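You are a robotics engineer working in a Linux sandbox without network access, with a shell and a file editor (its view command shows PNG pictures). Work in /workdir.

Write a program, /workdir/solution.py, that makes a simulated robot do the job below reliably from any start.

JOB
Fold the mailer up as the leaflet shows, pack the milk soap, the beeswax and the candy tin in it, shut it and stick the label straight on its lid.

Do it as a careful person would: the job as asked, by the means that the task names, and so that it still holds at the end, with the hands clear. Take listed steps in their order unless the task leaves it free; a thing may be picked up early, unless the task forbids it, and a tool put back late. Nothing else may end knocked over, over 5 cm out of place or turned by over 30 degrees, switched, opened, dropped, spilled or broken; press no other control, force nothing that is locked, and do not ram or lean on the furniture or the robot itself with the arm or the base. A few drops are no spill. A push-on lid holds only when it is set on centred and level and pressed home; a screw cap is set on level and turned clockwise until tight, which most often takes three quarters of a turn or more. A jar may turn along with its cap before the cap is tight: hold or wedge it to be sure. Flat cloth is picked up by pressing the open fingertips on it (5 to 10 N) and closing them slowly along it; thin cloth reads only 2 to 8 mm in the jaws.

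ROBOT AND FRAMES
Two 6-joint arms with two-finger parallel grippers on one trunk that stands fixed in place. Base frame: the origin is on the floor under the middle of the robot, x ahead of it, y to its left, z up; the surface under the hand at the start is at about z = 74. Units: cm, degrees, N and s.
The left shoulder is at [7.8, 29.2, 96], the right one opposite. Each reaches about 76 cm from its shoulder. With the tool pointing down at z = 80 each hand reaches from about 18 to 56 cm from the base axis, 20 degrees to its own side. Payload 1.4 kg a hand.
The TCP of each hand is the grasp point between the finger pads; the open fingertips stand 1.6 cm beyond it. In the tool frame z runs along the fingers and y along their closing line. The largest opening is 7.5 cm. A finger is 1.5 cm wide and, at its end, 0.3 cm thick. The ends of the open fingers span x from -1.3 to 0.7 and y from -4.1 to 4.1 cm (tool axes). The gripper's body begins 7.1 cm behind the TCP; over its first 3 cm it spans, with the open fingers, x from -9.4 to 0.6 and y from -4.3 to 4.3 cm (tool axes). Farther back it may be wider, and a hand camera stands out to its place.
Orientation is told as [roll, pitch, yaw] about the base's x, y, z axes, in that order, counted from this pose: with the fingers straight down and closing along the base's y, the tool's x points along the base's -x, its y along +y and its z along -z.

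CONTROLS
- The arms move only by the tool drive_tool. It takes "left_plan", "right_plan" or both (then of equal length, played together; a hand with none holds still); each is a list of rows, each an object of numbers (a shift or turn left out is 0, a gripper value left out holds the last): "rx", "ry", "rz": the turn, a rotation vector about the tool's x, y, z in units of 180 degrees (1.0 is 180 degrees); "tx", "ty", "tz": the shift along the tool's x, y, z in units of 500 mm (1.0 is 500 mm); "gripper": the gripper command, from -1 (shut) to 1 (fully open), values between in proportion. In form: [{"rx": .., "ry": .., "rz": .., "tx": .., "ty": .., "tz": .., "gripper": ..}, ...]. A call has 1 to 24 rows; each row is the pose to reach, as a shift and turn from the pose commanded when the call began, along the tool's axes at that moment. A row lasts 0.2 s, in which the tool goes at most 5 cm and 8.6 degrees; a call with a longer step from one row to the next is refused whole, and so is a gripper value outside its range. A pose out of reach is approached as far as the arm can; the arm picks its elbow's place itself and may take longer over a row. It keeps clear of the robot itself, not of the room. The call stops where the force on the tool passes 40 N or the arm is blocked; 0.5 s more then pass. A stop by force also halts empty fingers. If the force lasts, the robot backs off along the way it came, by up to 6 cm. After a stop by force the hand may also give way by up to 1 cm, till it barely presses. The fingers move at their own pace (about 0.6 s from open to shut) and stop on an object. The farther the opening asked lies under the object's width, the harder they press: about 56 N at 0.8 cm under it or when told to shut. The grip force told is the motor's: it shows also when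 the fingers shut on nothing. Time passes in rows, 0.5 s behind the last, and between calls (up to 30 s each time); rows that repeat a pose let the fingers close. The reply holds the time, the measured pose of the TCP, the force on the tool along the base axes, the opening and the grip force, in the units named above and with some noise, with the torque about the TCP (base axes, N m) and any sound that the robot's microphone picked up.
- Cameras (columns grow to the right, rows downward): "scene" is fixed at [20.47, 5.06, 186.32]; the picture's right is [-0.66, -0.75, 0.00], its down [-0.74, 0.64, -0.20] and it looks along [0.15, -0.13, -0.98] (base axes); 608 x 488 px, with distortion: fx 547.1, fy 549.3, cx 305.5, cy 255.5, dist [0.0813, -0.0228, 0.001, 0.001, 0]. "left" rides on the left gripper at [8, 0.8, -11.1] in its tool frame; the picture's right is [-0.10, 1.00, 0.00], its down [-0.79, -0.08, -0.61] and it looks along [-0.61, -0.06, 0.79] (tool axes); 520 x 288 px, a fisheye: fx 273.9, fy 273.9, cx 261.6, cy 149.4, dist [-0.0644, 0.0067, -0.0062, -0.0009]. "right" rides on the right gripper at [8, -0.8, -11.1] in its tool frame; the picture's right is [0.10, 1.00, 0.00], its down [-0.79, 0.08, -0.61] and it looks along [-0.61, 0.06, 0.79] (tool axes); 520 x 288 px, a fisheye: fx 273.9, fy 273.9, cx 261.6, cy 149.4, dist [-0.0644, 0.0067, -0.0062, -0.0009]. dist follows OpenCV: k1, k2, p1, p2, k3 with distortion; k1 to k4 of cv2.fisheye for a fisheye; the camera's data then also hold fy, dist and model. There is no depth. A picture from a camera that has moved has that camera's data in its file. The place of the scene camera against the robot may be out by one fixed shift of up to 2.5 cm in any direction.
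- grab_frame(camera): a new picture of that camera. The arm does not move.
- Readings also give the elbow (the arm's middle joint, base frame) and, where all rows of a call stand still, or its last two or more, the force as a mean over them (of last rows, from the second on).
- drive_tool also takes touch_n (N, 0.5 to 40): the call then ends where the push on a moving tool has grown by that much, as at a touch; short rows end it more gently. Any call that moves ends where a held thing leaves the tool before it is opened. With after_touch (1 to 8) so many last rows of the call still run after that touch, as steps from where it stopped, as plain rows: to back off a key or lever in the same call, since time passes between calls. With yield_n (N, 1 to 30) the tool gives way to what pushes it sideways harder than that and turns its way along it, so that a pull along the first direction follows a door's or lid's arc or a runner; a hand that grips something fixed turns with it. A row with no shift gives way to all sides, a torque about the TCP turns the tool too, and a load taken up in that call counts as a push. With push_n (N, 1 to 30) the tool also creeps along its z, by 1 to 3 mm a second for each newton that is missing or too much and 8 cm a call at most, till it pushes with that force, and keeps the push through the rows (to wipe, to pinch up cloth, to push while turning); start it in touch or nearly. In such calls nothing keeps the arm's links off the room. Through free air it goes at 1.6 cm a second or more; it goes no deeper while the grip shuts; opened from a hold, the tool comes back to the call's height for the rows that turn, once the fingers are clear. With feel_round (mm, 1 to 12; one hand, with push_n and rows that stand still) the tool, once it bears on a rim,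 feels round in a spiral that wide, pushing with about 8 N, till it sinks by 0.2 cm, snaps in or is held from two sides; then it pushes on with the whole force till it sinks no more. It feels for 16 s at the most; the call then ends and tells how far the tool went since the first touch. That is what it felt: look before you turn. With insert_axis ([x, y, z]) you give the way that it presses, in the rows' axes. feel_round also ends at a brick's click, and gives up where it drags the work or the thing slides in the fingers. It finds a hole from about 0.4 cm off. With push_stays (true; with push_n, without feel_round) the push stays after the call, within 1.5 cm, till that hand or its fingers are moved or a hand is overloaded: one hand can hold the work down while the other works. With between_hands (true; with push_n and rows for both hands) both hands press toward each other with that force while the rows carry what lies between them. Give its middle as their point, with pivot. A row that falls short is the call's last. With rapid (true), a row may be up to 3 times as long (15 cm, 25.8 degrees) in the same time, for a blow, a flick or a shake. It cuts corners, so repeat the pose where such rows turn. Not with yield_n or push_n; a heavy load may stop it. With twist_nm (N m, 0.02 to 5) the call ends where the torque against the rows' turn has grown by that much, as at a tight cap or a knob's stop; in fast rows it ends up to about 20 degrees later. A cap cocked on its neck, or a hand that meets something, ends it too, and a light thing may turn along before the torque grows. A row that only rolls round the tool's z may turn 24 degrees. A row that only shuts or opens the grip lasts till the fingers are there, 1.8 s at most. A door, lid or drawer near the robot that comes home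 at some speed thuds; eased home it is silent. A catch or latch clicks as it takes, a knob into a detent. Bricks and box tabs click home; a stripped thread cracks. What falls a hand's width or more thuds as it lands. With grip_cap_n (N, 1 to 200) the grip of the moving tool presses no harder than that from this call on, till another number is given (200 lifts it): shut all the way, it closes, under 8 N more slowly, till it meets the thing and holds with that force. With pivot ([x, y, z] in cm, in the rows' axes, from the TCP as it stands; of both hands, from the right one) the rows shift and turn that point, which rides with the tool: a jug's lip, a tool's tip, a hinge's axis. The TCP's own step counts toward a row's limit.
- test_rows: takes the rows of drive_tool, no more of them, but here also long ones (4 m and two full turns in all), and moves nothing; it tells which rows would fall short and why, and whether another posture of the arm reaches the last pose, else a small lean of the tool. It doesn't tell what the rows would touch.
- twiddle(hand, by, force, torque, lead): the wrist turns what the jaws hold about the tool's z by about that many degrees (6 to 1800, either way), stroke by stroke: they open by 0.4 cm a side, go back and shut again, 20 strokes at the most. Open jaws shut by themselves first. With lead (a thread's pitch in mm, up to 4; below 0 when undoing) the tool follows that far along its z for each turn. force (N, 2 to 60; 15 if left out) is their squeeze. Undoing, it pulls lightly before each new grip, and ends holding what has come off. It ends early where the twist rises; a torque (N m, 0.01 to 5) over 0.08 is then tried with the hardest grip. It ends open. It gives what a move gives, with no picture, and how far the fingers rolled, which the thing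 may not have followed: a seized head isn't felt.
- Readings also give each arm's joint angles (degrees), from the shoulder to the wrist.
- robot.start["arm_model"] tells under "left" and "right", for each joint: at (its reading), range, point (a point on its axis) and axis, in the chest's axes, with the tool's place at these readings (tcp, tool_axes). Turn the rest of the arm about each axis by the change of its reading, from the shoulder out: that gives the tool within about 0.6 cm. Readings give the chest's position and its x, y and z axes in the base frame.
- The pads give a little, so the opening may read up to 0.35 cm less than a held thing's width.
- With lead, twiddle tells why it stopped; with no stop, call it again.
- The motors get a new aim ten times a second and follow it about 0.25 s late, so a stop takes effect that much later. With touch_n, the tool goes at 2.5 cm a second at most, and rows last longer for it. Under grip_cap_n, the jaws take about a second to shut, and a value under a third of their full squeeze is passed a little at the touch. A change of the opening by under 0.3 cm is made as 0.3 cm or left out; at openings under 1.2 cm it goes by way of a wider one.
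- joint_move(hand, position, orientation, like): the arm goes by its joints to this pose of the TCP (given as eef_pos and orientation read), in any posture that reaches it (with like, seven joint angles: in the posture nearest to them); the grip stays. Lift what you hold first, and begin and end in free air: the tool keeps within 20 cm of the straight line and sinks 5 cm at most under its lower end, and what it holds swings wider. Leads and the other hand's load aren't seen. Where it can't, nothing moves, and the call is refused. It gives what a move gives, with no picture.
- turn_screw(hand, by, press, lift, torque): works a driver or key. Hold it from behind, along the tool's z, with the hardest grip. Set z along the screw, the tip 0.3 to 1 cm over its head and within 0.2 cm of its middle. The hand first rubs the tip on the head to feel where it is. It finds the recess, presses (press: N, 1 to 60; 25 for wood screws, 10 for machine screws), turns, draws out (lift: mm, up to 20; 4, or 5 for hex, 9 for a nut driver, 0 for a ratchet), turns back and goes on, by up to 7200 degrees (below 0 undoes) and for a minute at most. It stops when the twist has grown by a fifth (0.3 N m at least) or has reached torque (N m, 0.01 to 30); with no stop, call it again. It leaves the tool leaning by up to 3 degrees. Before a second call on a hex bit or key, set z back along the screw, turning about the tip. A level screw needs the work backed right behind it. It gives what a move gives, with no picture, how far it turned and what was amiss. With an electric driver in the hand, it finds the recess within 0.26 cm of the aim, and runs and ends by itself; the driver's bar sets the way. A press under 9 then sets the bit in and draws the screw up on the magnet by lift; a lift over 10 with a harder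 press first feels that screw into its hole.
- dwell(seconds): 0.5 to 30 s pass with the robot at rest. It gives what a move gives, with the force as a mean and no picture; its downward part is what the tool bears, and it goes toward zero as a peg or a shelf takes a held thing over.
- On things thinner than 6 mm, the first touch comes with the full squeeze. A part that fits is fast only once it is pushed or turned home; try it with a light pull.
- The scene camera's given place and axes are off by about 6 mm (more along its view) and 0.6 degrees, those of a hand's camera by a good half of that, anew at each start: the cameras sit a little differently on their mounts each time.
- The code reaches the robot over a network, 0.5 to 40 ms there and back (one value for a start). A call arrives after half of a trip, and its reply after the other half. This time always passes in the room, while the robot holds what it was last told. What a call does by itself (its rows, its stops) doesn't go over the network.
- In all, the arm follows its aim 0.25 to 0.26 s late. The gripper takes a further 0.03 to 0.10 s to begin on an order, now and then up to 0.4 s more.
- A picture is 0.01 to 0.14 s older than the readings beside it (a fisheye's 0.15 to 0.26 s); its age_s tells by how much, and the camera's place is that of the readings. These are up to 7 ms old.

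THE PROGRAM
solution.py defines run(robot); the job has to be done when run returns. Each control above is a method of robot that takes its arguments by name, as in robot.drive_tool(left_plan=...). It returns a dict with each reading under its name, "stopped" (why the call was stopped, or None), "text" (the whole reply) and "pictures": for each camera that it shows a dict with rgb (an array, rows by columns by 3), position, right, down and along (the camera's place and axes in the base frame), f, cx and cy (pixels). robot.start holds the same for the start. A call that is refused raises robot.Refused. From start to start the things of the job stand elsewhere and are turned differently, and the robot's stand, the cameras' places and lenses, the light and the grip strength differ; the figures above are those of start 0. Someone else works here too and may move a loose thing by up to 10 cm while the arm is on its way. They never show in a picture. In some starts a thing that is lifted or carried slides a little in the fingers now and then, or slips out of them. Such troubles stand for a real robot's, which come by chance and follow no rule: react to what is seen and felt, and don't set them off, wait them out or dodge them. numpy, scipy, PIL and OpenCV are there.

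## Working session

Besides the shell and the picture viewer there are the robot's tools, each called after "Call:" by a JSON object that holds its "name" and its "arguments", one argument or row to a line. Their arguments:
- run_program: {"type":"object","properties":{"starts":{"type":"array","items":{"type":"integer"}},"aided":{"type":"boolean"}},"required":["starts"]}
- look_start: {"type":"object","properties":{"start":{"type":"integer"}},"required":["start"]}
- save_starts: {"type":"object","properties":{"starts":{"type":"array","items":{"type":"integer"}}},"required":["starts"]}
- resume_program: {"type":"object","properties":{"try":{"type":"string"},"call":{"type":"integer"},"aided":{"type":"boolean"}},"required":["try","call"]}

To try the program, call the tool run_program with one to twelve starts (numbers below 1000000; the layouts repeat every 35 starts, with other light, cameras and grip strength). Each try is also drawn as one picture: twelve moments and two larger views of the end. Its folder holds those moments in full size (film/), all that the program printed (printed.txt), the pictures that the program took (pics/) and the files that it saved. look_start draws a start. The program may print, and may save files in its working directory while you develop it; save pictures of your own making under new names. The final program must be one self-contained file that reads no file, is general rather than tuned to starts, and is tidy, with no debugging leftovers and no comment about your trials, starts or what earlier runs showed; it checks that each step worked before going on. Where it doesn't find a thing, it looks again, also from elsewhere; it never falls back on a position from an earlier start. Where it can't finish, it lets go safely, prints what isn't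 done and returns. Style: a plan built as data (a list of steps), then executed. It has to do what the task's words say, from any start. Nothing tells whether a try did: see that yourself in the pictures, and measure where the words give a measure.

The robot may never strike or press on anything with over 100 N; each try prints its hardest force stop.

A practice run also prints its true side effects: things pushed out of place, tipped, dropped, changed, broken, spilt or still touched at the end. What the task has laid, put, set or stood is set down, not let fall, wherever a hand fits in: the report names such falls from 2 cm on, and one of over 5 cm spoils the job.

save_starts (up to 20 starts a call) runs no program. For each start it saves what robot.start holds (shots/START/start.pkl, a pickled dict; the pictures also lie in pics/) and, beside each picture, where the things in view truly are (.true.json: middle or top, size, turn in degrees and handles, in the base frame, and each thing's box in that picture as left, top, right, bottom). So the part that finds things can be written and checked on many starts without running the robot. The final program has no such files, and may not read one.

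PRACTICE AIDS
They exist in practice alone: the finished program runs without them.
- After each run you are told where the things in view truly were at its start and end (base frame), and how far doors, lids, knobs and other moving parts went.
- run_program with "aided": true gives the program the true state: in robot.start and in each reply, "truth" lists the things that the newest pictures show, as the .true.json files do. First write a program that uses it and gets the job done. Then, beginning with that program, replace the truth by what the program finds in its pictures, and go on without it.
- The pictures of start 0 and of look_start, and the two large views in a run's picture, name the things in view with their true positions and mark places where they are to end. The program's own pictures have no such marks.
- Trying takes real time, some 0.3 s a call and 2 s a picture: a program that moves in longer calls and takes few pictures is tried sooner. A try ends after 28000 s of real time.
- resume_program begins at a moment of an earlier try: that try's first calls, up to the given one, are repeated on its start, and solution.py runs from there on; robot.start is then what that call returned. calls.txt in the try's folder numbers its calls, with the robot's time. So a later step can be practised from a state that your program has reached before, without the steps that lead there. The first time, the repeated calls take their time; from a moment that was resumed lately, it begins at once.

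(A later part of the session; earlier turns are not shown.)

```bash
cd /workdir; cat src/60_vision.py; cat tools/dbg.py tools/build.py; ls tools runs | head -120
```

```text
# ---------------------------------------------------------------- seeing

CELL = 0.5
GRID = np.stack(np.meshgrid(np.arange(10, 100, CELL), np.arange(-80, 80, CELL), [TABLE],
                            indexing='ij'), -1)[:, :, 0]
Shape = namedtuple('Shape', 'points tangents normals')
RIMS = [trace_outline(panel.outline, 0.8) for panel in PANELS.values()]
RIM_POINTS, RIM_TANGENTS, RIM_CORNERS = map(np.concatenate, zip(*RIMS))
RIM_PANEL = np.repeat(np.arange(len(RIMS)), [len(rim[0]) for rim in RIMS])
RIM_SPLITS = np.flatnonzero(np.diff(RIM_PANEL)) + 1


def ramp(value, zero, one):
    return np.clip((value - zero) / (one - zero), 0, 1)


def mailer_shape(site, angles):
    placed, (turn, origin) = fold_panels(angles), frame(site)
    axes, shifts = map(np.array, zip(*[placed[name] for name in PANELS]))
    axes, shifts = (turn @ axes)[RIM_PANEL], (shifts @ turn.T + origin)[RIM_PANEL]
    return Shape(apply(axes, RIM_POINTS) + shifts, apply(axes, RIM_TANGENTS), axes[..., 2])


def camera_pose(data):
    axes = np.stack([data['right'], data['down'], data['along']], -1)
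    return np.array(data['position'], float), Rotation.from_matrix(axes).as_matrix()


class Picture:
    """A picture with its camera's pose. Colours are log ratios against the table's green, so
    that the light and the camera's cast drop out: `red` and `blue` to green, and `light`."""

    def __init__(self, data, position, axes):
        self.lens, self.position, self.axes = data, position, axes
        rgb = cv2.GaussianBlur(data['rgb'].astype(np.float32), (0, 0), 0.8) + 4
        red, green, blue = np.moveaxis(np.log(rgb), -1, 0)
        tones = np.stack([red - green, blue - green, green], -1)
        table = self.table_tone(tones)
        self.red, self.blue, self.light = np.moveaxis(tones - table, -1, 0)
        self.warmth = rgb[..., 0] - np.exp(table[0] - table[1] + 0.28) * rgb[..., 2]
        lit, grey = ramp(self.light, -1.3, -0.9), ramp(self.red + self.blue, 0.12, 0.2)
        brown = self.red - self.blue
        self.green = lit * (1 - grey) * ramp(self.red, 0.16, 0.1) * ramp(self.blue, -0.26, -0.18)
        self.white = grey * ramp(self.light, 0.08, 0.2) * ramp(self.blue, -0.13, -0.07)
        self.card = lit * ramp(brown, 0.28, 0.38) * ramp(self.blue, -0.04, -0.1)
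        self.evidence = self.card - self.green - 0.3 * self.white

    def table_tone(self, tones):
        seen = self.sample(tones, GRID[30:130:3, 60:-60:3], np.nan).reshape(-1, 3)
        seen = seen[(seen[:, 0] < 0) & (seen[:, 2] > 3.2)]
        if len(seen) < 20:
            raise Trouble('the table is not in view')
        tone = np.median(seen[seen[:, 0] <= np.percentile(seen[:, 0], 60)], 0)
        for _ in range(4):
            near = norm((seen - tone) / [0.08, 0.08, 0.5])
            tone = np.median(seen[near <= max(1.2, near.min())], 0)
        return tone

    def project(self, points):
        x, y, z = np.moveaxis((points - self.position) @ self.axes, -1, 0)
        lens, k = self.lens, self.lens['dist']
        if lens['model'] == 'fisheye':
            radius = np.hypot(x, y) + 1e-9
            angle = np.arctan2(radius, z)
            scale = angle / radius * np.polyval([*k[3::-1], 1], np.minimum(angle, 1.25) ** 2)
            u, v = x * scale, y * scale
        else:
            x, y = x / z, y / z
            r2 = np.minimum(x * x + y * y, 1)
            scale = np.polyval([k[4], k[1], k[0], 1], r2) + 2 * (k[2] * y + k[3] * x)
            u, v = x * scale + k[3] * r2, y * scale + k[2] * r2
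        return np.stack([lens['f'] * u + lens['cx'], lens['fy'] * v + lens['cy']], -1)

    @staticmethod
    def at_pixels(image, pixels, outside=0.0):
        return cv2.remap(image.astype(np.float32, copy=False), pixels.astype(np.float32), None,
                         cv2.INTER_LINEAR, borderValue=[outside] * 4)

    def sample(self, image, points, outside=0.0):
        return self.at_pixels(image, self.project(points), outside)

    def margin(self, points):
        """How many pixels inside the picture's border the points lie."""
        pixels = self.project(points)
        return np.minimum(pixels, self.red.shape[::-1] - pixels).min(-1)

    def mask(self, polygons):
        mask = np.zeros(self.red.shape, np.uint8)
        for pixels in polygons:
            cv2.fillPoly(mask, [np.round(pixels * 16).astype(np.int32)], 1, shift=4)
        return mask

    def keep_to_table(self, room):
        """The floor has the colour of card, so what lies beyond the table's rim says nothing."""
        rim = trace_outline([(room.near + 0.5, room.right), (110, room.right), (110, room.left),
                             (room.near + 0.5, room.left)], 3.0)[0] + TABLE * UP
        self.evidence *= self.mask([self.project(rim)])

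    def silhouette(self, shape):
        return self.mask(np.split(self.project(shape.points), RIM_SPLITS))

    def overlap(self, shape):
        return float(np.sum(self.evidence, where=self.silhouette(shape) > 0))

    def edges(self, shape, reach):
        """Pair the shape's outline with the card's edges found within so many pixels of it:
        rim indices, shifts onto the card's face, the edges' pixels and their normals."""
        pixels, mask = self.project(shape.points), self.silhouette(shape)
        normals = unit(self.project(shape.points + 0.1 * shape.tangents) - pixels) @ [[0, 1], [-1, 0]]
        behind, before = self.at_pixels(mask, pixels[:, None] + [[-3], [3]] * normals[:, None]).T
        index = np.flatnonzero((abs(behind - before) > 0.8) & ~RIM_CORNERS)
        if not len(index):
            return index, np.zeros((0, 3)), np.zeros((0, 2)), np.zeros((0, 2))
        normals = normals[index] * np.sign(behind - before)[index, None]
        lift = shape.normals[index] * CARD / 2
        moved = self.project(shape.points[index] + lift) - pixels[index]
        outward = np.sign(dot(moved, normals))[:, None]
        pixels, offsets = pixels[index] + outward * moved, np.arange(-reach - 3, reach + 3.1, 0.5)
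        lines = pixels[:, None] + offsets[:, None] * normals[:, None]
        warmth, evidence = self.at_pixels(self.warmth, lines), self.at_pixels(self.evidence, lines)
        drop = warmth[:, 3:-7] - warmth[:, 7:-3]
        a, b, c, offsets = drop[:, :-2], drop[:, 1:-1], drop[:, 2:], offsets[6:-6]
        peak = (b > 6) & (b > a) & (b >= c) & (evidence[:, :-12] > 0.5) & (evidence[:, 12:] < -0.2)
        best = np.arange(len(b)), np.argmax(b * peak * (1 - 0.3 * abs(offsets) / reach), 1)
        a, b, c, good = a[best], b[best], c[best], peak[best]
        found = offsets[best[1]] + 0.25 * (a - c) / np.minimum(a - 2 * b + c, -1e-6)
        return (index[good], (outward * lift)[good], (pixels + found[:, None] * normals)[good],
                normals[good])


def align(pictures, shape_of, prior, reaches, start=None):
    """Fit the parameters of a shape to the edges in the pictures. Gives them, their information
    and how many points of the outline lie on an edge."""
    x = np.zeros(len(prior)) if start is None else start
    for reach in reaches:
        pairs = [picture.edges(shape_of(x), reach) for picture in pictures]

        def misses(x):
            points = shape_of(x).points
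            return np.concatenate([dot(picture.project(points[index] + lift) - pixels, normals)
                                   for picture, (index, lift, pixels, normals)
                                   in zip(pictures, pairs)])

        x, information = fit(misses, prior, max(0.7, reach / 4), x, 2)
    return x, information, int(np.sum(abs(misses(x)) < 1.2))


def locate_mailer(pictures, site, angles, free=()):
    """The mailer's site, the angles of the `free` creases, and the share of its silhouette that
    the pictures gainsay. The search starts from what is expected."""
    def state(x):
        return site + x[:3], {**angles, **{name: angles.get(name, 0) + change
                                           for name, change in zip(free, x[3:])}}

    def score(x):
        shape = mailer_shape(*state(x))
        return sum(picture.overlap(shape) for picture in pictures) - 0.3 * abs(x[3:]).sum()

    x = climb(score, np.zeros(3 + len(free)), [2, 2, 4] + len(free) * [0], 3)[0]
    for k, name in 2 * list(enumerate(free, 3)):
        trials = np.tile(x, (10, 1))
        trials[1:, k] = np.arange(0, 121, 15) - angles.get(name, 0)
        x = max(trials, key=score)
    x = climb(score, x, [1, 1, 2] + len(free) * [8], 3)[0]
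    settled = x.copy()
    x = settled + align(pictures, lambda change: mailer_shape(*state(settled + change)),
                        [0.5, 0.5, 1.5] + len(free) * [2.0], (4, 3, 2))[0]
    shape = mailer_shape(*state(x))
    inside = np.concatenate([picture.evidence[cv2.erode(picture.silhouette(shape), None) > 0]
                             for picture in pictures])
    return *state(x), (np.sum(inside < -0.5) + 50) / (np.sum(abs(inside) > 0.5) + 50)


def search_mailer(picture, site, angles):
    """The likeliest site of a mailer that has been pushed or turned a good way."""
    if not angles:
        return find_blank(picture)[0]
    changes = product(range(-12, 13, 4), range(-12, 13, 4), range(-40, 41, 20))
    return site + max(changes, key=lambda change: picture.overlap(mailer_shape(site + change, angles)))


def resect(picture, site, prior):
    """The shift and turn, about the site, that take the flat blank to where the picture shows
    it; their information; and the number of edge points that agree."""
    flat, centre = mailer_shape(site, FLAT), frame(site)[1]

    def shape_of(x):
        turn = rot(x[3:])
        return Shape((flat.points - centre) @ turn.T + centre + x[:3], flat.tangents @ turn.T,
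                     flat.normals @ turn.T)

    x = climb(lambda x: picture.overlap(shape_of(x)), np.zeros(6), [2, 2, 1, 0, 0, 4], 3)[0]
    return align([picture], shape_of, prior, (12, 8, 5, 3, 3), x)


def seat_scene_camera(picture, site):
    """The blank's site, and the pose of the fixed camera set right by the blank's known size.
    What this camera then shows is the room's frame; the arms are calibrated to it."""
    x, _, agreeing = resect(picture, site, [5, 5, 2.5, 0.4, 0.4, 10])
    site = site + x[[0, 1, 5]]
    centre, back = frame(site)[1], rot(np.r_[x[3:5], 0]).T
    return site, (back @ (picture.position - centre - x[2] * UP) + centre, back @ picture.axes), agreeing


def best_placement(evidence, outlines, bearings, margin=0.0):
    """The site at which outlines cover the most evidence, given on the grid, and its mean there
    less that in a margin round them."""
    size = int((max(norm(np.array(outline)).max() for outline in outlines) + margin) / CELL) + 2
    best = -np.inf, None
    for angle in bearings:
        inside = np.zeros((2 * size + 1,) * 2, np.float32)
        for outline in outlines:
            cells = np.array(outline) @ rot(angle * UP)[:2, :2].T / CELL + size
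            cv2.fillPoly(inside, [np.round(cells[:, ::-1] * 16).astype(np.int32)], 1, shift=4)
        around = cv2.dilate(inside, None, iterations=int(margin / CELL)) - inside
        stencil = inside / inside.sum() - around / max(around.sum(), 1)
        scores = cv2.filter2D(evidence, -1, stencil, borderType=cv2.BORDER_CONSTANT)
        cell = np.unravel_index(scores.argmax(), scores.shape)
        best = max(best, (scores[cell], (*GRID[cell][:2], angle)), key=lambda pair: pair[0])
    return np.array(best[1]), best[0]


def find_blank(picture):
    outlines = [panel.outline for panel in PANELS.values()]
    return best_placement(picture.sample(picture.evidence, GRID), outlines, range(-180, 180, 5))


def find_table(picture, room):
    green = ndimage.binary_opening(picture.sample(picture.green, GRID) > 0.5, np.ones((3, 3)))
    rows, columns = (np.flatnonzero(green.sum(axis) * CELL > 8) for axis in (1, 0))
    if not (len(rows) and len(columns)):
        raise Trouble('the table is not in view')
    room.near, (room.right, room.left) = GRID[rows[0], 0, 0], GRID[0, columns[[0, -1]], 1]


def find_leaflet(picture, room, blank):
    """The leaflet is the largest pale patch at the back of the table; fit a line to its foot."""
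    covered = cv2.dilate(picture.silhouette(mailer_shape(blank, FLAT)), None, iterations=4)
    pale = picture.sample((1 - picture.green) * (picture.light > 0) * (1 - covered), GRID) > 0.5
    pale &= (abs(GRID[..., 0] - room.near - 49) < 11) & (abs(GRID[..., 1]) < 45)
    patches, count = ndimage.label(ndimage.binary_opening(pale, np.ones((2, 5))))
    if count:
        patch = patches == 1 + np.bincount(patches.ravel())[1:].argmax()
        x, y = np.where(patch, GRID[..., 0], np.inf).min(0), GRID[0, :, 1]
        x, y = x[x < x.min() + 8] - CELL / 2, y[x < x.min() + 8]
        line = fit(lambda k: np.median(x) + k[0] + k[1] * (y - y.mean()) - x, [5, 1], 0.4)[0]
        room.leaflet = np.array([np.median(x) + line[0], y.mean(), line[1]])


def footprint(length, width):
    """The outline of a thing that is round where length and width are the same."""
    if length == width:
        return heading(np.arange(0, 360, 20.0))[:, :2] * length / 2
    return np.array([(1, 1), (1, -1), (-1, -1), (-1, 1)]) * [length / 2, width / 2]


def fit_face(picture, evidence, outline, heights, site):
    """Refine the site of a thing so that its outline at these heights takes in the most evidence."""
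    rim = trace_outline(outline, 1.5)[0]
    points = np.concatenate([rim + height * UP for height in heights])

    def score(site):
        hull = cv2.convexHull(picture.project(at_site(site, points)).astype(np.float32))
        return np.sum(evidence, where=picture.mask([hull[:, 0]]) > 0)

    return climb(score, site, [0.8, 0.8, 8], 5)[0]


def item_colour(picture, name, table_light=-np.inf):
    red, blue = picture.red, picture.blue
    if name == 'candy tin':
        return ramp(red + blue, 0.42, 0.52) * ramp(red, 0.28, 0.38) * ramp(picture.light, -1.8, -1.4)
    if name == 'beeswax':
        return ramp(blue, -0.36, -0.46) * ramp(red + blue, 0, -0.1)
    return picture.green * ramp(picture.light - table_light, 0.12, 0.25)


def find_item(picture, name, where):
    """The site of an item within the cells `where` of the grid, or None. The soap is a paler
    green than the table round it; the others have their own colour round a white print."""
    item = ITEMS[name]
    top, outline = GRID + item.height * UP, footprint(item.length, item.width)
    light = picture.sample(picture.light * picture.green, top)
    background = cv2.medianBlur(np.uint8(np.clip(128 + 100 * light, 0, 255)), 35) / 100 - 1.28
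    colour = picture.sample(item_colour(picture, name), top)
    printed = (1 - picture.green) * (1 - picture.card) * ramp(picture.light, -0.8, -0.5)
    if name == 'milk soap':
        colour *= ramp(light - background, 0.12, 0.25)
    else:
        framed = cv2.dilate(colour, np.ones((11, 11), np.uint8)) * picture.sample(printed, top)
        colour = np.maximum(colour, 0.7 * framed)
    bearings = [0] if item.length == item.width else range(-90, 90, 10)
    site, score = best_placement(colour * where, [outline], bearings, 1.0)
    if score < 0.35:
        return None
    cell = np.unravel_index(norm(GRID[..., :2] - site[:2]).argmin(), where.shape)
    own = item_colour(picture, name, background[cell])
    evidence = 2 * own - np.maximum(own, picture.green + picture.card)
    if name == 'milk soap':
        return fit_face(picture, evidence, outline, [item.height], site)
    return fit_face(picture, evidence + 0.3 * printed, outline, [0.3, item.height], site)


def shows_in_box(picture, name, site):
    floor = np.array(list(product(np.arange(-5, 5.1, CELL), np.arange(-8, 8.1, CELL), [1.8])))
    return picture.sample(item_colour(picture, name), at_site(site, floor)[None]).sum() * CELL ** 2 > 3


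def find_label(picture, where):
    """The site of the label on its dark feeder, its x pointing from the free end to the feeder."""
    top, outline = GRID + FEEDER_SIZE[2] * UP, footprint(*LABEL_SIZE)
    white = cv2.morphologyEx(picture.sample(picture.white, top), cv2.MORPH_CLOSE, np.ones((4, 4)))
    dark = picture.sample(ramp(picture.light, -0.3, -0.6), top)
    beside_dark = cv2.blur(dark, (25, 25)) > 0.12
    site, score = best_placement(white * (where & beside_dark), [outline], range(-90, 90, 10), 1.5)
    if score < 0.45:
        return None
    evidence = 2 * ramp(picture.light, -0.1, 0.3) * (1 - picture.green) - 1
    site = fit_face(picture, evidence, outline, [FEEDER_SIZE[2]], site)
    ends = at_site(site, np.array([[(k * 7, y, FEEDER_SIZE[2]) for y in range(-4, 5)]
                                   for k in (1, -1)]))
    ahead, behind = picture.sample(picture.light, ends).mean(1)
    return site if ahead < behind else site + [0, 0, 180]


# A hand camera's sight of the flat blank: the joint readings, the blank's place and turn in the
# camera's axes, its middle in the room, and the weights of a miss.
Sight = namedtuple('Sight', 'q place turn centre weights')
ERROR_SPREAD = [1.5, 2, 2, 4, 2, 4, 1.5, 1.5, 1, 1, 1] + 3 * [0.5] + 3 * [0.4]


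def sight_of_blank(data, pose, q, room):
    picture = Picture(data, *pose)
    picture.keep_to_table(room)
    x, information, agreeing = resect(picture, room.site, 3 * [3] + 3 * [6])
    if agreeing < 50:
        return None
    centre = frame(room.site)[1]
    spread = np.linalg.inv(information) + np.diag(3 * [0.1 ** 2] + 3 * [0.2 ** 2])
    return Sight(q, (centre + x[:3] - picture.position) @ picture.axes, picture.axes.T @ rot(x[3:]),
                 centre, np.linalg.inv(np.linalg.cholesky(spread)))


def calibrate(arm, sights):
    """Set the arm's error from its sights; gives how many of them bear it out."""
    q, place, turn, centre, weights = map(np.array, zip(*sights))

    def misses(error):
        position, axes = arm.camera(q, error)
        return apply(weights, np.c_[position + apply(axes, place) - centre,
                                    turn_between(np.eye(3), axes @ turn)])

    for scale in (np.inf, 6, 2.5):
        arm.error = fit(lambda error: misses(error).ravel(), ERROR_SPREAD, scale, arm.error, 3)[0]
    return int(np.sum(norm(misses(arm.error)) < 5))
import pickle, time, sys, traceback
np.set_printoptions(precision=1, suppress=True, linewidth=200)
_G = globals(); STOP = _G.get('STOP', 99); TRIES = _G.get('TR', TRIES); FROM = None
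TN = {'front wall': 'front', 'back wall': 'back', 'lid': 'lid', 'tuck flap': 'tuck'}
for _s in HANDS:
    for _a, _b in (('front ear', 'front ear'), ('back ear', 'back ear'), ('outer wall', 'outer'), ('wall top', 'top'), ('inner wall', 'inner'), ('lid wing', 'wing')): TN[_s + ' ' + _a] = _s + ' ' + _b
short = lambda k: k[0].upper() + ''.join(w[0] for w in k.split()[1:]) if ' ' in k else k
class D: t0 = 0; things = {}; ang = {}; calls = 0; log = []; trace = []; job = None; pic = None; states = {}
def tr(*a): D.trace.append('%4.0f #%d ' % (D.job.rig.reply['time'], D.calls) + ' '.join(map(str, a)))
def pr(*a): tr(*a); print(D.trace[-1])
def tsite(n, d=90):
    t = D.things.get(n); return np.array([*t['centre'][:2], wrap(t['yaw'] + d)]) if t else np.zeros(3)
def angs(a): return ' '.join('%s %.0f' % (short(k), v) for k, v in sorted(a.items()) if abs(v) > 2.5)
def state(): return 'M%s t%s %s' % (tsite('mailer'), D.things.get('mailer', {}).get('tilt'), angs(D.ang)) if D.things else ''
def thing(n):
    t = D.things.get(n)
    if not t: return ''
    m = tsite('mailer'); return '%s inM %s yaw %.0f tilt %s' % (n, (np.array(t['centre']) - frame(m)[1]) @ frame(m)[0], wrap(t['yaw'] + 90 * (n == 'label') - m[2], 180), t['tilt'])
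class Spy:
    def __init__(s, r):
        global FROM, PLAN
        s.r = r; s.start = r.start; s.Refused = r.Refused
        if 'FROMS' in _G:
            s.start = r.dwell(seconds=0.5); t, i, S = min(FROMS, key=lambda f: abs(f[0] + 0.8 - s.start['time'])); FROM = i, pickle.loads(S); FROM[1]['calls'] += 1
        D.t0 = s.start['time']; PLAN = PLAN[FROM[0] if FROM else 0:STOP]
    def __getattr__(s, n):
        def f(**a):
            rep = getattr(s.r, n)(**a); D.calls += 1
            if rep.get('time', 0) > _G.get('TMAX', 1500) + D.t0: raise RuntimeError('time cap')
            for t in rep.get('truth', []):
                D.things[t['name']] = t
                if 'now' in t and t['name'][7:] in TN: D.ang[TN[t['name'][7:]]] = t['now']
            if rep.get('heard'): tr('HEARD', rep['heard'])
            if n == 'grab_frame': D.pic = (D.calls, a['camera'], {k: v for k, v in rep['pictures'][a['camera']].items() if k != 'rgb'})
            return rep
        return f
def snapshot(j):
    r, g = j.room, j.rig; plain = lambda x: tuple(x)
    return dict(room={k: getattr(r, k) for k in ('near', 'right', 'left', 'leaflet', 'label', 'items', 'site', 'angles')}, arms={h: (a.error, a.seat, a.seat_axes) for h, a in r.arms.items()},
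                rig=dict(scene_pose=g.scene_pose, sent=g.sent, lag=g.lag, heard=g.heard), aimed={h: tuple(x) for h, x in g.aimed.items()},
                job={k: v for k, v in vars(j).items() if k not in ('room', 'rig', 'holder', 'sights', 'overview')}, sights={h: [tuple(x) for x in v] for h, v in j.sights.items()},
                holder=j.holder and ('base' if j.holder is BASE_HOLD else j.holder.hand), calls=D.calls)
def note(kind, **k):
    D.log.append(pickle.loads(pickle.dumps(dict(kind=kind, pic=D.pic, things=D.things, ang=D.ang, state={a: b for a, b in snapshot(D.job).items() if a != 'sights'}, **k))))
def save():
    open('trace.txt', 'w').write('\n'.join(D.trace) + '\n'); pickle.dump((D.log, D.states), open('log.pkl', 'wb'))
_move = Rig.move
def _m(s, entry, site=None):
    try: _move(s, entry, site)
    finally:
        Q = frame(D.job.room.site)[0]; o = []
        for h in entry.goals: o.append('%s %s err%s F%s w%s g%.0f' % (h[0], (s.aimed[h].point - frame(D.job.room.site)[1]) @ Q, (s.contact(h) - s.aimed[h].point) @ Q, (np.array(s.reply[h + '_contact_force']) @ Q).round().astype(int), s.opening(h), s.reply[h + '_gripper_force']))
        tr('  ', *o, '|', state(), thing(D.job.carried))
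Rig.move = _m
_Job = Job
class Job(_Job):
    def __init__(s, robot):
        if FROM: robot.start = {**robot.start, 'pictures': {c: dict(position=[0, 0, 0], right=X, down=Y, along=UP) for c in ('scene', *HANDS)}}
        super().__init__(robot); D.job = s
        if FROM:
            S = FROM[1]; vars(s.room).update(S['room']); s.room.place_mailer(s.room.site, s.room.angles); vars(s.rig).update(S['rig']); vars(s).update(S['job']); D.calls = S['calls']
            for h, a in s.room.arms.items(): a.error, a.seat, a.seat_axes = S['arms'][h]; s.rig.aimed[h] = Goal(*S['aimed'][h]); s.sights[h] = [Sight(*x) for x in S['sights'][h]]
            s.overview = s.picture('scene')
            s.holder = {None: None, 'base': BASE_HOLD, **WALL_HOLD}[S['holder']]
    def travel(s, hand, goal):
        n = D.calls; super().travel(hand, goal)
        if D.calls > n: tr('   travel', hand[0], goal.point, '|', state())
    def look(s, *a, **k):
        before = s.room.site, s.room.angles
        try: super().look(*a, **k)
        finally: note('look', before=before); tr(' LOOK', s.room.site, angs({k: s.room.angles.get(k, 0) for k in s.loose}), '| d', np.r_[s.room.site[:2] - tsite('mailer')[:2], wrap(s.room.site[2] - tsite('mailer')[2])], state())
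    def glance(s):
        try: super().glance()
        finally: note('glance')
    def sighted(s, picture, name, *a):
        r = super().sighted(picture, name, *a); note('sighted', name=name, found=r, pose=(picture.position, picture.axes))
        t = tsite(name, 90 * (name == 'label')); tr(' SEEN', name, D.pic[1], r, '' if r is None else 'd %s' % np.r_[r[:2] - t[:2], wrap(r[2] - t[2], 180)]); return r
    def back_off(s):
        pr('TROUBLE', sys.exc_info()[1], '|', state()); s.rig.robot.grab_frame(camera='scene'); super().back_off()
_cal = calibrate
def calibrate(arm, sights):
    n = _cal(arm, sights); tr(' CAL', n, len(sights), arm.error); return n
_cs = choose_site
def choose_site(*a):
    r = _cs(*a); tr(' SITE', r[0], round(r[1], 2)); return r
def _wrap(i, st):
    def act(job, *a):
        D.states[i, D.calls] = pickle.dumps(snapshot(job)); tr('STEP', i, st.name); save(); st.action(job, *a)
    return st._replace(action=act)
PLAN = [_wrap(i, p) for i, p in enumerate(PLAN)]
_run = run
def run(robot):
    try: _run(Spy(robot))
    except Exception: print(traceback.format_exc()[-900:]); tr(traceback.format_exc())
    finally: pr('END', state(), *[thing(n) for n in (*ITEMS, 'label') if STOP > 24]); save()
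# build.py -> final;  build.py "STOP=3; TR=2" [from RUN:STEP[:occ] ...] -> debug (snapshot picked by robot time)
import glob,sys,pickle,base64,zlib,re,os
s=''.join(open(f).read() for f in sorted(glob.glob('/workdir/src/[0-9]*.py'))).rstrip()+'\n'
a=sys.argv[1:]
if a:
    s+='\n\n'+a[0]+'\n'
    if 'from' in a:
        S=[]
        for r in a[a.index('from')+1:]:
            r=r.split(':'); states=pickle.load(open(f'/workdir/runs/{r[0]}/log.pkl','rb'))[1]
            key=sorted(k for k in states if k[0]==int(r[1]))[int(r[2]) if len(r)>2 else 0]
            t=[float(l.split()[1]) for l in open(f'/workdir/runs/{r[0]}/calls.txt') if l.split()[0]==str(key[1])]
            S.append((t[0],key[0],states[key])); print('resume',r[0],'call',key[1],'t',t)
        s+='import pickle,base64,zlib\nFROMS=pickle.loads(zlib.decompress(base64.b64decode(%r)))\n'%base64.b64encode(zlib.compress(pickle.dumps(S))).decode()
    s+=open('/workdir/tools/dbg.py').read()
    if os.path.exists('/workdir/tools/exp.py'): s+=open('/workdir/tools/exp.py').read(); print('WITH exp.py')
open('/workdir/solution.py','w').write(s); compile(s,'s','exec'); print(len(s.splitlines()),'lines')
runs:
003_start27
004_start28
005_start28
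006_start2
006_start27
006_start28
007_start28
008_start28
009_start28
010_start28
011_start28
012_start2
012_start27
012_start28
012_start8
013_start28
014_start28
015_start28
016_start28
017_start28
018_start28
019_start28
020_start28
021_start28
022_start28
023_start28
024_start28
025_start28
026_start28
027_start28
028_start28
029_start28
030_start28
031_start28
032_start28
033_start28
034_start28
035_start28
036_start28
037_start28
038_start28
039_start28
040_start28
041_start28
042_start28
043_start28
044_start28
045_start28
046_start0
046_start1
046_start10
046_start11
046_start2
046_start3
046_start4
046_start5
046_start6
046_start7
046_start8
046_start9
047_start0
047_start1
047_start10
047_start11
047_start2
047_start3
047_start4
047_start5
047_start6
047_start7
047_start8
047_start9
048_start2
049_start0
049_start1
049_start10
049_start11
049_start2
049_start3
049_start4
049_start5
049_start6
049_start7
049_start8
049_start9
050_start11
051_start0

tools:
build.py
clr.py
dbg.py
drag.py
dry.py
ed.py
evalfind.py
kintest.py
lib.py
map.py
showlook.py
sites.py
turn.py
tv.py
why.py
```

```bash
cd /workdir; for f in lib ed tv clr dry turn; do echo "#### $f"; cat tools/$f.py; done; ls runs/049_start10; head -30 runs/049_start10/printed.txt
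```

```text
#### lib
import pickle,glob,json,sys,time,os
for _f in sorted(glob.glob('/workdir/src/[0-9]*.py')): exec(compile(open(_f).read(),_f,'exec'))
np.set_printoptions(precision=2,suppress=True,linewidth=200)
EDGE=dict(enumerate([20.5,15,26.5,30,18,15.5,20.5,19.5,25.5,15.5,17.5,20.5,29,21,19,15.5,34.5,16,19.5,30.5,25,30,25.5,20.5,28.5,14.5,35.5,19.5,18.5,31,30,29.5,29.5,14,25]))
RIGHT=dict(enumerate([-70,-70,-57,-66,-65,-60,-62,-66,-61,-72,-60,-66,-54,-56,-65,-63,-55,-62,-57,-61,-57,-71,-62,-60,-75,-72,-65,-60,-63,-76,-76,-75,-58,-55,-60]))
def truth(s):
    T={}
    for c in ['scene','left','right']:
        for t in json.load(open(f'/workdir/shots/{s}/pics/000_{c}.true.json'))['things']: T[t['name']]=t
    return T
def start(s): return pickle.load(open(f'/workdir/shots/{s}/start.pkl','rb'))
def tsite(t,d=90): return np.array([*t['centre'][:2],wrap(t['yaw']+d)])
def troom(s):
    r=Room(); d=start(s)['pictures']['scene']; P=Picture(d,*camera_pose(d)); find_table(P,r); find_leaflet(P,r,tsite(truth(s)['mailer'])); r.label=tsite(truth(s)['label']); return r
def reading(L,h):
    axes=Rotation.from_euler('xyz',L[h+'_orientation'],degrees=True).as_matrix()@LEVEL; return np.array(L[h+'_eef_pos'])+1.6*axes[:,2],axes
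def seat(arm,h,s):
    S=start(s); tip,axes=reading(S,h); p,R=camera_pose(S['pictures'][h]); arm.seat,arm.seat_axes=(p-tip)@axes,axes.T@R
ERR=np.array([1,1.3,1.3,2.8,1,2.8,.8,.4,.4,.3,.6,.4,.2,.4,.3,.2,.1])
def randerr(r,seed):
    g=np.random.default_rng(seed)
    for h in HANDS: r.arms[h].error=g.normal(size=17)*ERR*(1 if h=='right' else .6); r.arms[h].error[10]-=.5
    return r
def scene(s):
    d=start(s)['pictures']['scene']; P=Picture(d,*camera_pose(d)); r=Room(); find_table(P,r); P.keep_to_table(r)
    site,pose,n=seat_scene_camera(P,find_blank(P)[0]); P=Picture(d,*pose); find_table(P,r); find_leaflet(P,r,site); P.keep_to_table(r); T=tsite(truth(s)['mailer'])
    def tog(t):
        p=(np.r_[t[:2],74]-frame(T)[1])@frame(T)[0]; return np.r_[at_site(site,p[None])[0,:2],t[2]+wrap(site[2]-T[2])]
    return P,r,site,tog
def load(run):
    log,states=pickle.load(open(f'/workdir/runs/{run}/log.pkl','rb')); return log,{k:pickle.loads(v) for k,v in states.items()}
def room_of(S):
    r=Room(); vars(r).update(S['room'])
    if r.site is not None: r.place_mailer(r.site,r.angles)
    for h,a in r.arms.items(): a.error,a.seat,a.seat_axes=S['arms'][h]
    return r
def picture_of(run,e,pose=None):
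    from PIL import Image
    n,cam,d=e['pic']; d=dict(d,rgb=np.array(Image.open(f'/workdir/runs/{run}/pics/{n:03d}_{cam}.png').convert('RGB')))
    return Picture(d,*(pose or e.get('pose') or e['state']['rig']['scene_pose']))
def ghull(r,h,g): a=r.arms[h]; return a.hull(a.posture(a.joints(g)[0]),g.width)
def pic_path(run,call):
    calls=[int(l.split()[0]) for l in open(f'/workdir/runs/{run}/calls.txt') if 'grab_frame' in l]
    files=sorted((f for f in glob.glob(f'/workdir/runs/{run}/pics/*.png') if '/000_' not in f),key=lambda f:int(os.path.basename(f).split('_')[0]))
    return files[calls.index(call)-len(calls)]
def picture_of(run,e,pose=None):
    from PIL import Image
    n,cam,d=e['pic']; d=dict(d,rgb=np.array(Image.open(pic_path(run,n)).convert('RGB')))
    return Picture(d,*(pose or e.get('pose') or e['state']['rig']['scene_pose']))
#### ed
def sub(f,a,b,n=1):
    s=open('/workdir/src/'+f).read(); assert s.count(a)>=1,(f,a[:60]); open('/workdir/src/'+f,'w').write(s.replace(a,b) if n==0 else s.replace(a,b,n))
def between(f,a,b,new):
    s=open('/workdir/src/'+f).read(); i=s.index(a); j=s.index(b,i) if b else len(s); open('/workdir/src/'+f,'w').write(s[:i]+new+s[j:])
S,P,V,R,J,M='40_scripts.py','50_planner.py','60_vision.py','70_robot.py','80_job.py','30_mailer.py'
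#### tv
# compact trace viewer: tv.py RUNDIR from_regex nlines [occurrence]
import sys,re
L=open('/workdir/runs/%s/trace.txt'%sys.argv[1]).read().splitlines()
occ=int(sys.argv[4]) if len(sys.argv)>4 else 0
i=[k for k,l in enumerate(L) if re.search(sys.argv[2],l)][occ]
last={}; lastM=''
for l in L[i:i+int(sys.argv[3])]:
    m=re.search(r'M\[([^\]]*)\] t(\S+)(.*)$',l)
    if m:
        rest=m.group(3); extra=''
        k=re.search(r'(milk soap|beeswax|candy tin|label) inM.*',rest)
        if k: extra=k.group(0); rest=rest[:k.start()]
        a=dict(re.findall(r'(\w+) (-?\d+)',rest)); ch=['%s %s'%(k,a.get(k,'0')) for k in sorted({*a,*last}) if abs(int(a.get(k,0))-int(last.get(k,0)))>=1]
        M=' '.join(m.group(1).split())+' t'+m.group(2); last=a
        l=l[:m.start()]+(M if M!=lastM else '')+' '+' '.join(ch)+' '+extra; lastM=M
    l=re.sub(r'\[ +','[',l); l=re.sub(r' +\]',']',l); l=re.sub(r'\.(?=[ \]])','',l); l=re.sub(r' +',' ',l).replace('-0 ','0 ').replace('0.','.') if False else re.sub(r' +',' ',l)
    if 'travel' in l and l.rstrip().endswith('|'): continue
    print(l.strip())
#### clr
exec(open('/workdir/tools/lib.py').read())
def panel_pts(angles,names,sp=.4):
    placed=fold_panels(angles); o=[]
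    for n in names:
        ol=np.array(PANELS[n].outline,np.float32); lo,hi=ol.min(0),ol.max(0)
        g=[(x,y,0) for x in np.arange(lo[0],hi[0],sp) for y in np.arange(lo[1],hi[1],sp) if cv2.pointPolygonTest(ol,(float(x),float(y)),False)>=0]
        p=np.r_[g,trace_outline(PANELS[n].outline,sp)[0]]; o.append(p@placed[n][0].T+placed[n][1])
    return KDTree(np.concatenate(o))
def tool_hull(hand,g):
    local=(TOOL_ENDS+TOOL_SPREAD*g.width)*[1,SIGN[hand],1]; return local@g.axes.T+g.point-g.axes@g.offset
def clr(hand,g,tree):
    return (tree.query(hull_points(tool_hull(hand,g),12))[0].min(-1)-HULL_RADIUS[:14]).min()-.14
def track_of(script,hand):
    now=None; out=[]
    for e in script:
        if isinstance(e,Travel) and e.hand==hand and e.goal: now=e.goal; out.append(now)
        for m in (e.moves if isinstance(e,Scoop) else [e]):
            if isinstance(m,Move) and hand in m.goals:
                t=interpolate({hand:now or m.goals[hand][0]},{hand:m.goals[hand]},1,5)[hand]; out+=t; now=m.goals[hand][-1]
    return out
#### dry
# offline run on a fake robot with painted pictures:  dry.py STARTS [-v]
exec(open('/workdir/tools/lib.py').read())
V='-v' in sys.argv
class Fake:
    class Refused(Exception): pass
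    def __init__(s,n):
        s.start=start(n); s.L=dict(s.start); s.T=truth(n); s.room=randerr(troom(n),n); s.n=n; s.t=0; s.calls=s.pics=0; s.job=None
        s.items={k:tsite(s.T[k],0) for k in ITEMS}; s.label=tsite(s.T['label']); s.site=tsite(s.T['mailer']); s.w={h:7.5 for h in HANDS}; s.worst={}
        for h in HANDS: seat(s.room.arms[h],h,n)
        s.P={h:(np.array(s.start[h+'_eef_pos']),reading(s.start,h)[1]) for h in HANDS}
    def q(s,h): p,R=s.P[h]; return s.room.arms[h].nominal_joints(p+1.6*R[:,2],R)
    def reply(s,**k):
        for h,(p,R) in s.P.items():
            s.L[h+'_eef_pos']=list(p); s.L[h+'_orientation']=list(Rotation.from_matrix(R@LEVEL).as_euler('xyz',degrees=True)); c=s.job.carried
            s.L[h+'_grip_width']=max(s.w[h],ITEMS[c].width if c in ITEMS and h=='left' else .22)
        return dict(s.L,text='',stopped=None,time=s.t,heard='click',**k)
    def note(s,k,v):
        if v<0:
            f=sys._getframe(); o=[]
            while f:
                if f.f_code.co_filename.endswith('80_job.py'): o.append(f.f_code.co_name)
                f=f.f_back
            k=(k,'T' if 'travel' in o else 'M'); s.worst[k]=min(s.worst.get(k,0),round(float(v),1))
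    def drive_tool(s,**a):
        P0=dict(s.P); n=max(len(a.get(h+'_plan',[])) for h in HANDS); s.calls+=1; s.t+=n*.2+.5; assert 0<n<=24
        for i in range(n):
            H={}
            for h in HANDS:
                if h+'_plan' in a:
                    r=a[h+'_plan'][i]; p0,R0=P0[h]; p=p0+R0@[r['tx'],r['ty'],r['tz']]*50; R=R0@rot(np.array([r['rx'],r['ry'],r['rz']])*180)
                    assert norm(p-s.P[h][0])<5 and norm(turn_between(R,s.P[h][1]))<8.6,'long row'
                    s.P[h]=p,R; s.w[h]=3.75*(r['gripper']+1)
                q,re=s.q(h); A=s.room.arms[h]; H[h]=A.hull(A.nominal(q),s.w[h])
                if h+'_plan' in a:
                    s.note(h[0]+'joint',joint_slack(q)-.01); s.note(h[0]+'reach',re-.01); s.note('trunk',s.room.trunk_clearance(H[h]))
                    if s.job.room.site is not None and sys._getframe(3).f_code.co_name=='travel':
                        hh=A.hull(A.posture(q),s.w[h]); s.note(h[0]+'loose',s.job.room.loose_clearance(hh)); s.note(h[0]+'room',s.job.room.clearance(hh)+.5)
            s.note('gap',hull_gap(H['left'],H['right'])+.3)
        return s.reply()
    def joint_move(s,hand,position,orientation,like):
        s.P[hand]=np.array(position),Rotation.from_euler('xyz',orientation,degrees=True).as_matrix()@LEVEL; s.t+=1; return s.reply()
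    def dwell(s,seconds): s.t+=seconds; return s.reply()
    def grab_frame(s,camera):
        d=dict(s.start['pictures'][camera]); s.pics+=1; j=s.job; r=s.room; P=Picture.__new__(Picture); P.lens=d
        if camera=='scene': P.position,P.axes=camera_pose(d)
        else:
            A=r.arms[camera]; q=s.q(camera)[0]; P.position,P.axes=A.camera(q); p,R=A.camera(q,np.zeros(17)); d.update(position=p,right=R[:,0],down=R[:,1],along=R[:,2])
        im=np.zeros_like(d['rgb']); im[:]=(170,130,90)
        def paint(pts,c):
            pts=np.concatenate([np.linspace(a,b,12) for a,b in zip(pts,np.roll(pts,-1,0))]); cv2.fillPoly(im,[np.round(P.project(pts)*16).astype(np.int32)],c,cv2.LINE_AA,4)
        def box(site,L,W,z): return at_site(site,np.c_[footprint(L,W),np.full(len(footprint(L,W)),z)])
        for x in np.arange(0,70,10):
            for y in np.arange(0,130,10):
                b=box([r.near+x+5,RIGHT[s.n]+y+5,0],10.3,10.4,0)
                if (((b-P.position)@P.axes)[:,2]>-2).all(): paint(b,(105,138,120))
        l=r.leaflet; paint(np.array([[l[0]+l[2]*y+z*.58,l[1]+y,74+z] for y,z in ((-21,0),(21,0),(21,26),(-21,26))]),(240,240,235))
        for z in np.arange(0,7.6,1.5): paint(box(s.label+np.r_[heading(s.label[2])[:2]*3.8,0],12,12.01,z),(50,52,60))
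        if not s.peeled: paint(box(s.label,9,6,7.5),(240,240,245))
        site,ang=(s.site,{}) if j.room.site is None else (s.site,s.ang)
        for pts in np.split(mailer_shape(site,ang).points+UP*.1,RIM_SPLITS): cv2.fillPoly(im,[np.round(P.project(pts)*16).astype(np.int32)],(215,165,105),cv2.LINE_AA,4)
        for k,t in s.items.items():
            if ang.get('lid',0)>30: break
            for z in (0,1,ITEMS[k].height): paint(box(t,*ITEMS[k][:2],z),{'m':(165,215,185),'b':(235,200,60),'c':(215,70,60)}[k[0]])
        d['rgb']=im; return s.reply(pictures={camera:d})
    peeled=False; ang={}
_Job=Job
class Job(_Job):
    def __init__(s,robot):
        super().__init__(robot); robot.job=s; s.F=robot; pm=s.room.place_mailer
        def hook(site,angles):
            fn=sys._getframe(1).f_code.co_name
            if fn=='bring': robot.site=site; V and print('    at',site)
            if fn=='play': robot.ang={**robot.ang,**{k:v for k,v in angles.items() if s.room.angles.get(k)!=v}}
            pm(site,angles)
        s.room.place_mailer=hook
    def take(s,name,site,lean): super().take(name,site,lean); del s.F.items[name]; V and print('    take',name,site,lean)
    def play(s,script,site):
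        super().play(script,site)
        if sys._getframe(1).f_code.co_name=='relocate':
            name=sys._getframe(1).f_locals['name']; s.F.items[name]=site if s.carried else site-np.r_[10*heading(site[2])[:2],0]; V and print('    moved' if s.carried else '    raked',name,s.F.items[name]); s.F.moved+=name[0] if s.carried else name[0].upper()
        if sys._getframe(1).f_code.co_name=='pack':
            name=sys._getframe(1).f_locals['name']; s.F.items[name]=np.r_[at_site(site,np.array([[.35,ITEMS[name].place[1],0]]))[0,:2],site[2]]
def wrapstep(st):
    def act(job,*a):
        F=job.F; t,c=F.t,time.process_time(); F.worst={}
        try: st.action(job,*a)
        finally:
            if V or any(v<-.5 for v in F.worst.values()): print(' %-42s %4.0fs cpu %4.1f'%(st.name,F.t-t,time.process_time()-c),' '.join('%s/%s %.1f'%(*k,v) for k,v in F.worst.items()))
        if st.action is _Job.bring: F.sites.append(str(F.site.round().astype(int)))
    return st._replace(action=act)
PLAN=[wrapstep(p) for p in PLAN]
for n in eval(sys.argv[1]):
    F=Fake(n); F.sites=[]; F.moved=''; c=time.process_time(); run(F); print('== %d sim %.0fs cpu %.0fs calls %d pics %d'%(n,F.t,time.process_time()-c,F.calls,F.pics),*F.sites,F.moved,flush=True)
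#### turn
exec(open('/workdir/tools/drag.py').read().split("if __name__")[0])
spins=eval(sys.argv[2]); rows=[row for s in END_WALLS for row in moments(s)]
for s in eval(sys.argv[1]):
    r=randerr(troom(s),s); r.place_mailer(tsite(truth(s)['mailer']),FLAT); t=time.time()
    ways=list(product(range(len(NOTCH_PAIRS)),spins)); grips=[partial(in_notches,r.arms,NOTCH_PAIRS[k],sp) for k,sp in ways]
    routes=Routes(r,grips); target,sl=choose_site(r,rows,90,routes); t=time.time()-t; o=''
    for g,sites in routes.legs(target):
        sc=slide_blank(grips[g],sites); m=moments(sc)
        ms=min(r.hands_slack({h:stack([row[h]]) for h in row})[0] for row in m)
        sim=[]
        for h in HANDS:
            gs=[g0._replace(force=g0.force-grips[g](st,0,0,2.5,0)[h].force) for g0,st in zip(sc[5].goals[h],sites[1:])]
            tr=interpolate({h:grips[g](sites[0],0,0,0,3)[h]},{h:gs},1.5,6)[h]; tr=[x._replace(point=x.point*[1,1,0]+74*UP) for x in tr]
            sim.append(np.concatenate([simulate(r.arms[h],tr,dz=d) for d in (-.2,.2)]))
        k=np.argmin([r.hands_slack({h:stack([row[h]]) for h in row})[0] for row in m]); o+=' @%d/%d'%(k,len(m))*int(ms<.3)
        o+=' | %s→%s sl%.1f N%s lag%s'%(ways[g],sites[-1].round().astype(int),ms,[(int(x[:,0].min()),int(x[:,0].max())) for x in sim],[float(x[:,1].max().round(1)) for x in sim])
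    print(s,r.site.round().astype(int),'%.0fs c%.0f s%.1f'%(t,routes.cost(target),sl),o,flush=True)
calls.txt
film
film.png
log.pkl
pics
printed.txt
solution.py
trace.txt
Trouble in "turn the blank across the table": stopped in row 23 (right hand): the force on the tool passed its limit at 40 N (the readings are from after the stop); the commanded pose is now the measured one
 180 #84 TROUBLE stopped in row 23 (right hand): the force on the tool passed its limit at 40 N (the readings are from after the stop); the commanded pose is now the measured one | M[36.   7.8 55. ] t0 
Trouble in "fold the right ears in": the right front ear stands at only -1 degrees
 516 #227 TROUBLE the right front ear stands at only -1 degrees | M[35.3 18.3 12. ] t0 back 69 front 92 Lbe -13 Lfe -10 Rbe 86 Rfe 91
Trouble in "lift the right wall": the right outer stands at only 3 degrees
 615 #269 TROUBLE the right outer stands at only 3 degrees | M[35.3 18.4 12. ] t0 back 86 front 90 Lbe -13 Lfe -10 Rbe 89 Rfe 93 Rw 3
Trouble in "lift the right wall": the right outer stands at only -0 degrees
 668 #294 TROUBLE the right outer stands at only -0 degrees | M[35.2 18.4 11. ] t0 back 84 front 91 Lbe -13 Lfe -10 Rbe 89 Rfe 93 Rw 3
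Trouble in "roll the left wall over the ears": the left outer stands at only 70 degrees
 890 #396 TROUBLE the left outer stands at only 70 degrees | M[49.6 -0.3 10. ] t0 back 88 front 90 Lbe 89 Lfe 89 Li 38 Lo 72 Lt 66 Lw 88 Rbe 90 Rfe 90 Ri 90 Ro 90 Rt 89 Rw 3
Trouble in "roll the left wall over the ears": the left outer stands at only 58 degrees
 946 #427 TROUBLE the left outer stands at only 58 degrees | M[49.3 -0.1 11. ] t0 back 88 front 90 Lbe 89 Lfe 89 Li 47 Lo 64 Lt 63 Lw 88 Rbe 90 Rfe 90 Ri 90 Ro 90 Rt 89 Rw 3
Trouble in "roll the left wall over the ears": stopped in row 8 (left hand): the arm was blocked; the commanded pose is now the measured one
 995 #454 TROUBLE stopped in row 8 (left hand): the arm was blocked; the commanded pose is now the measured one | M[49.5 -0.2  9. ] t1 back 88 front 91 Lbe 92 Lfe 90 Li 71 Lo 78 Lt 49 Lw 100 Rbe 90 Rfe 90 Ri 90 Ro 90 Rt 89 Rw 3
Not done: roll the left wall over the ears; click the left wall home; place the box for closing; pack the milk soap; pack the beeswax; pack the candy tin; shut the lid with its wings and flap inside; stick the label on the lid; press the label down
1012 #463 END M[49.3 -0.2 10. ] t0 back 88 front 90 Lbe 88 Lfe 88 Li 52 Lo 76 Lt 62 Lw 88 Rbe 90 Rfe 90 Ri 90 Ro 90 Rt 89 Rw 3 milk soap inM [11.4 46.5  1. ] yaw 10 tilt 0 beeswax inM [13.2 36.1  0.8] yaw -2 tilt 0 candy tin inM [-1.9 48.2  0.9] yaw 23 tilt 0 label inM [ -7.9 -24.3   7.5] yaw -16 tilt 0
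```

```bash
cd /workdir; grep -n "STEP\|TROUBLE" runs/049_start10/trace.txt | cut -c1-220; for s in 0 1 2 3 4 5 6 7 8 9 11; do echo == $s; grep "STEP" runs/049_start$s/trace.txt | awk '{printf "%s:%s ", $4, $1}'; echo; done
```

```text
1:   0 #0 STEP 0 find the blank, the items and the label
8:  10 #5 STEP 1 calibrate the arms
23:  72 #36 STEP 2 turn the blank across the table
77: 180 #84 TROUBLE stopped in row 23 (right hand): the force on the tool passed its limit at 40 N (the readings are from after the stop); the commanded pose is now the measured one | M[36.   7.8 55. ] t0 
89: 201 #96 STEP 2 turn the blank across the table
103: 246 #111 STEP 3 calibrate the arms again
120: 307 #147 STEP 4 lift the front wall
139: 354 #167 STEP 5 lift the back wall
152: 390 #181 STEP 6 fold the back wall up
161: 415 #190 STEP 7 fold the front wall up
178: 466 #208 STEP 8 place the mailer for its right side
185: 483 #215 STEP 9 fold the right ears in
197: 516 #227 TROUBLE the right front ear stands at only -1 degrees | M[35.3 18.3 12. ] t0 back 69 front 92 Lbe -13 Lfe -10 Rbe 86 Rfe 91
206: 529 #235 STEP 9 fold the right ears in
223: 574 #253 STEP 10 stand the back wall upright
230: 589 #259 STEP 11 lift the right wall
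241: 615 #269 TROUBLE the right outer stands at only 3 degrees | M[35.3 18.4 12. ] t0 back 86 front 90 Lbe -13 Lfe -10 Rbe 89 Rfe 93 Rw 3
250: 629 #277 STEP 11 lift the right wall
267: 668 #294 TROUBLE the right outer stands at only -0 degrees | M[35.2 18.4 11. ] t0 back 84 front 91 Lbe -13 Lfe -10 Rbe 89 Rfe 93 Rw 3
276: 681 #302 STEP 11 lift the right wall
293: 720 #319 STEP 12 roll the right wall over the ears
311: 752 #335 STEP 13 click the right wall home
324: 784 #350 STEP 14 place the mailer for its left side
331: 805 #358 STEP 15 fold the left ears in
343: 836 #370 STEP 16 stand the back wall upright
344: 836 #370 STEP 17 lift the left wall
355: 860 #380 STEP 18 roll the left wall over the ears
372: 890 #396 TROUBLE the left outer stands at only 70 degrees | M[49.6 -0.3 10. ] t0 back 88 front 90 Lbe 89 Lfe 89 Li 38 Lo 72 Lt 66 Lw 88 Rbe 90 Rfe 90 Ri 90 Ro 90 Rt 89 Rw 3
381: 903 #404 STEP 16 stand the back wall upright
382: 903 #404 STEP 17 lift the left wall
383: 903 #404 STEP 18 roll the left wall over the ears
406: 946 #427 TROUBLE the left outer stands at only 58 degrees | M[49.3 -0.1 11. ] t0 back 88 front 90 Lbe 89 Lfe 89 Li 47 Lo 64 Lt 63 Lw 88 Rbe 90 Rfe 90 Ri 90 Ro 90 Rt 89 Rw 3
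415: 959 #435 STEP 16 stand the back wall upright
416: 959 #435 STEP 17 lift the left wall
417: 959 #435 STEP 18 roll the left wall over the ears
436: 995 #454 TROUBLE stopped in row 8 (left hand): the arm was blocked; the commanded pose is now the measured one | M[49.5 -0.2  9. ] t1 back 88 front 91 Lbe 92 Lfe 90 Li 71 Lo 78 Lt 49 Lw 100 Rbe 90 Rfe 90 Ri 90 Ro 90
== 0
0:0 1:10 2:69 3:170 4:227 5:270 6:304 7:328 8:377 9:395 9:440 10:483 11:496 12:520 10:562 11:562 12:562 10:617 10:656 11:682 11:719 11:769 
== 1
0:0 1:10 2:58 3:182 4:244 5:288 6:320 7:346 8:396 8:422 9:450 9:495 10:540 11:554 12:578 10:623 11:649 12:649 10:692 11:718 12:743 
== 2
0:0 1:10 2:72 3:165 4:217 5:261 6:295 7:319 8:368 9:385 9:430 10:473 11:487 11:526 12:575 10:618 11:618 12:618 10:672 11:698 12:698 
== 3
0:0 1:10 2:70 2:228 3:268 4:324 5:370 6:404 7:428 8:478 9:495 10:528 11:543 12:568 10:612 11:638 12:638 10:682 11:709 12:709 
== 4
0:0 1:10 2:71 3:208 4:258 5:302 6:334 7:359 8:408 9:427 10:458 11:471 12:496 10:538 11:538 12:538 10:595 11:595 12:595 
== 5
0:0 1:11 2:58 3:249 3:310 3:376 
== 6
0:0 1:10 2:72 2:245 2:304 
== 7
0:0 1:10 2:71 3:144 4:197 5:240 6:272 7:297 8:346 9:365 10:396 11:410 12:434 10:475 11:475 12:475 10:530 11:530 12:530 
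== 8
0:0 1:10 2:71 3:198 4:248 5:291 6:324 7:349 8:398 9:415 9:460 10:503 11:517 12:541 10:583 11:610 12:610 10:652 11:678 11:716 11:765 
== 9
0:0 1:10 2:64 3:237 4:302 5:350 6:385 7:410 8:460 9:478 10:511 11:525 12:550 10:593 11:620 12:620 10:663 11:663 12:663 
== 11
0:0 1:8 2:74 3:133 4:185 5:230 6:263 7:288 8:337 9:381 10:414 11:429 12:455 10:499 11:499 12:499 10:555 11:555 12:555 
```

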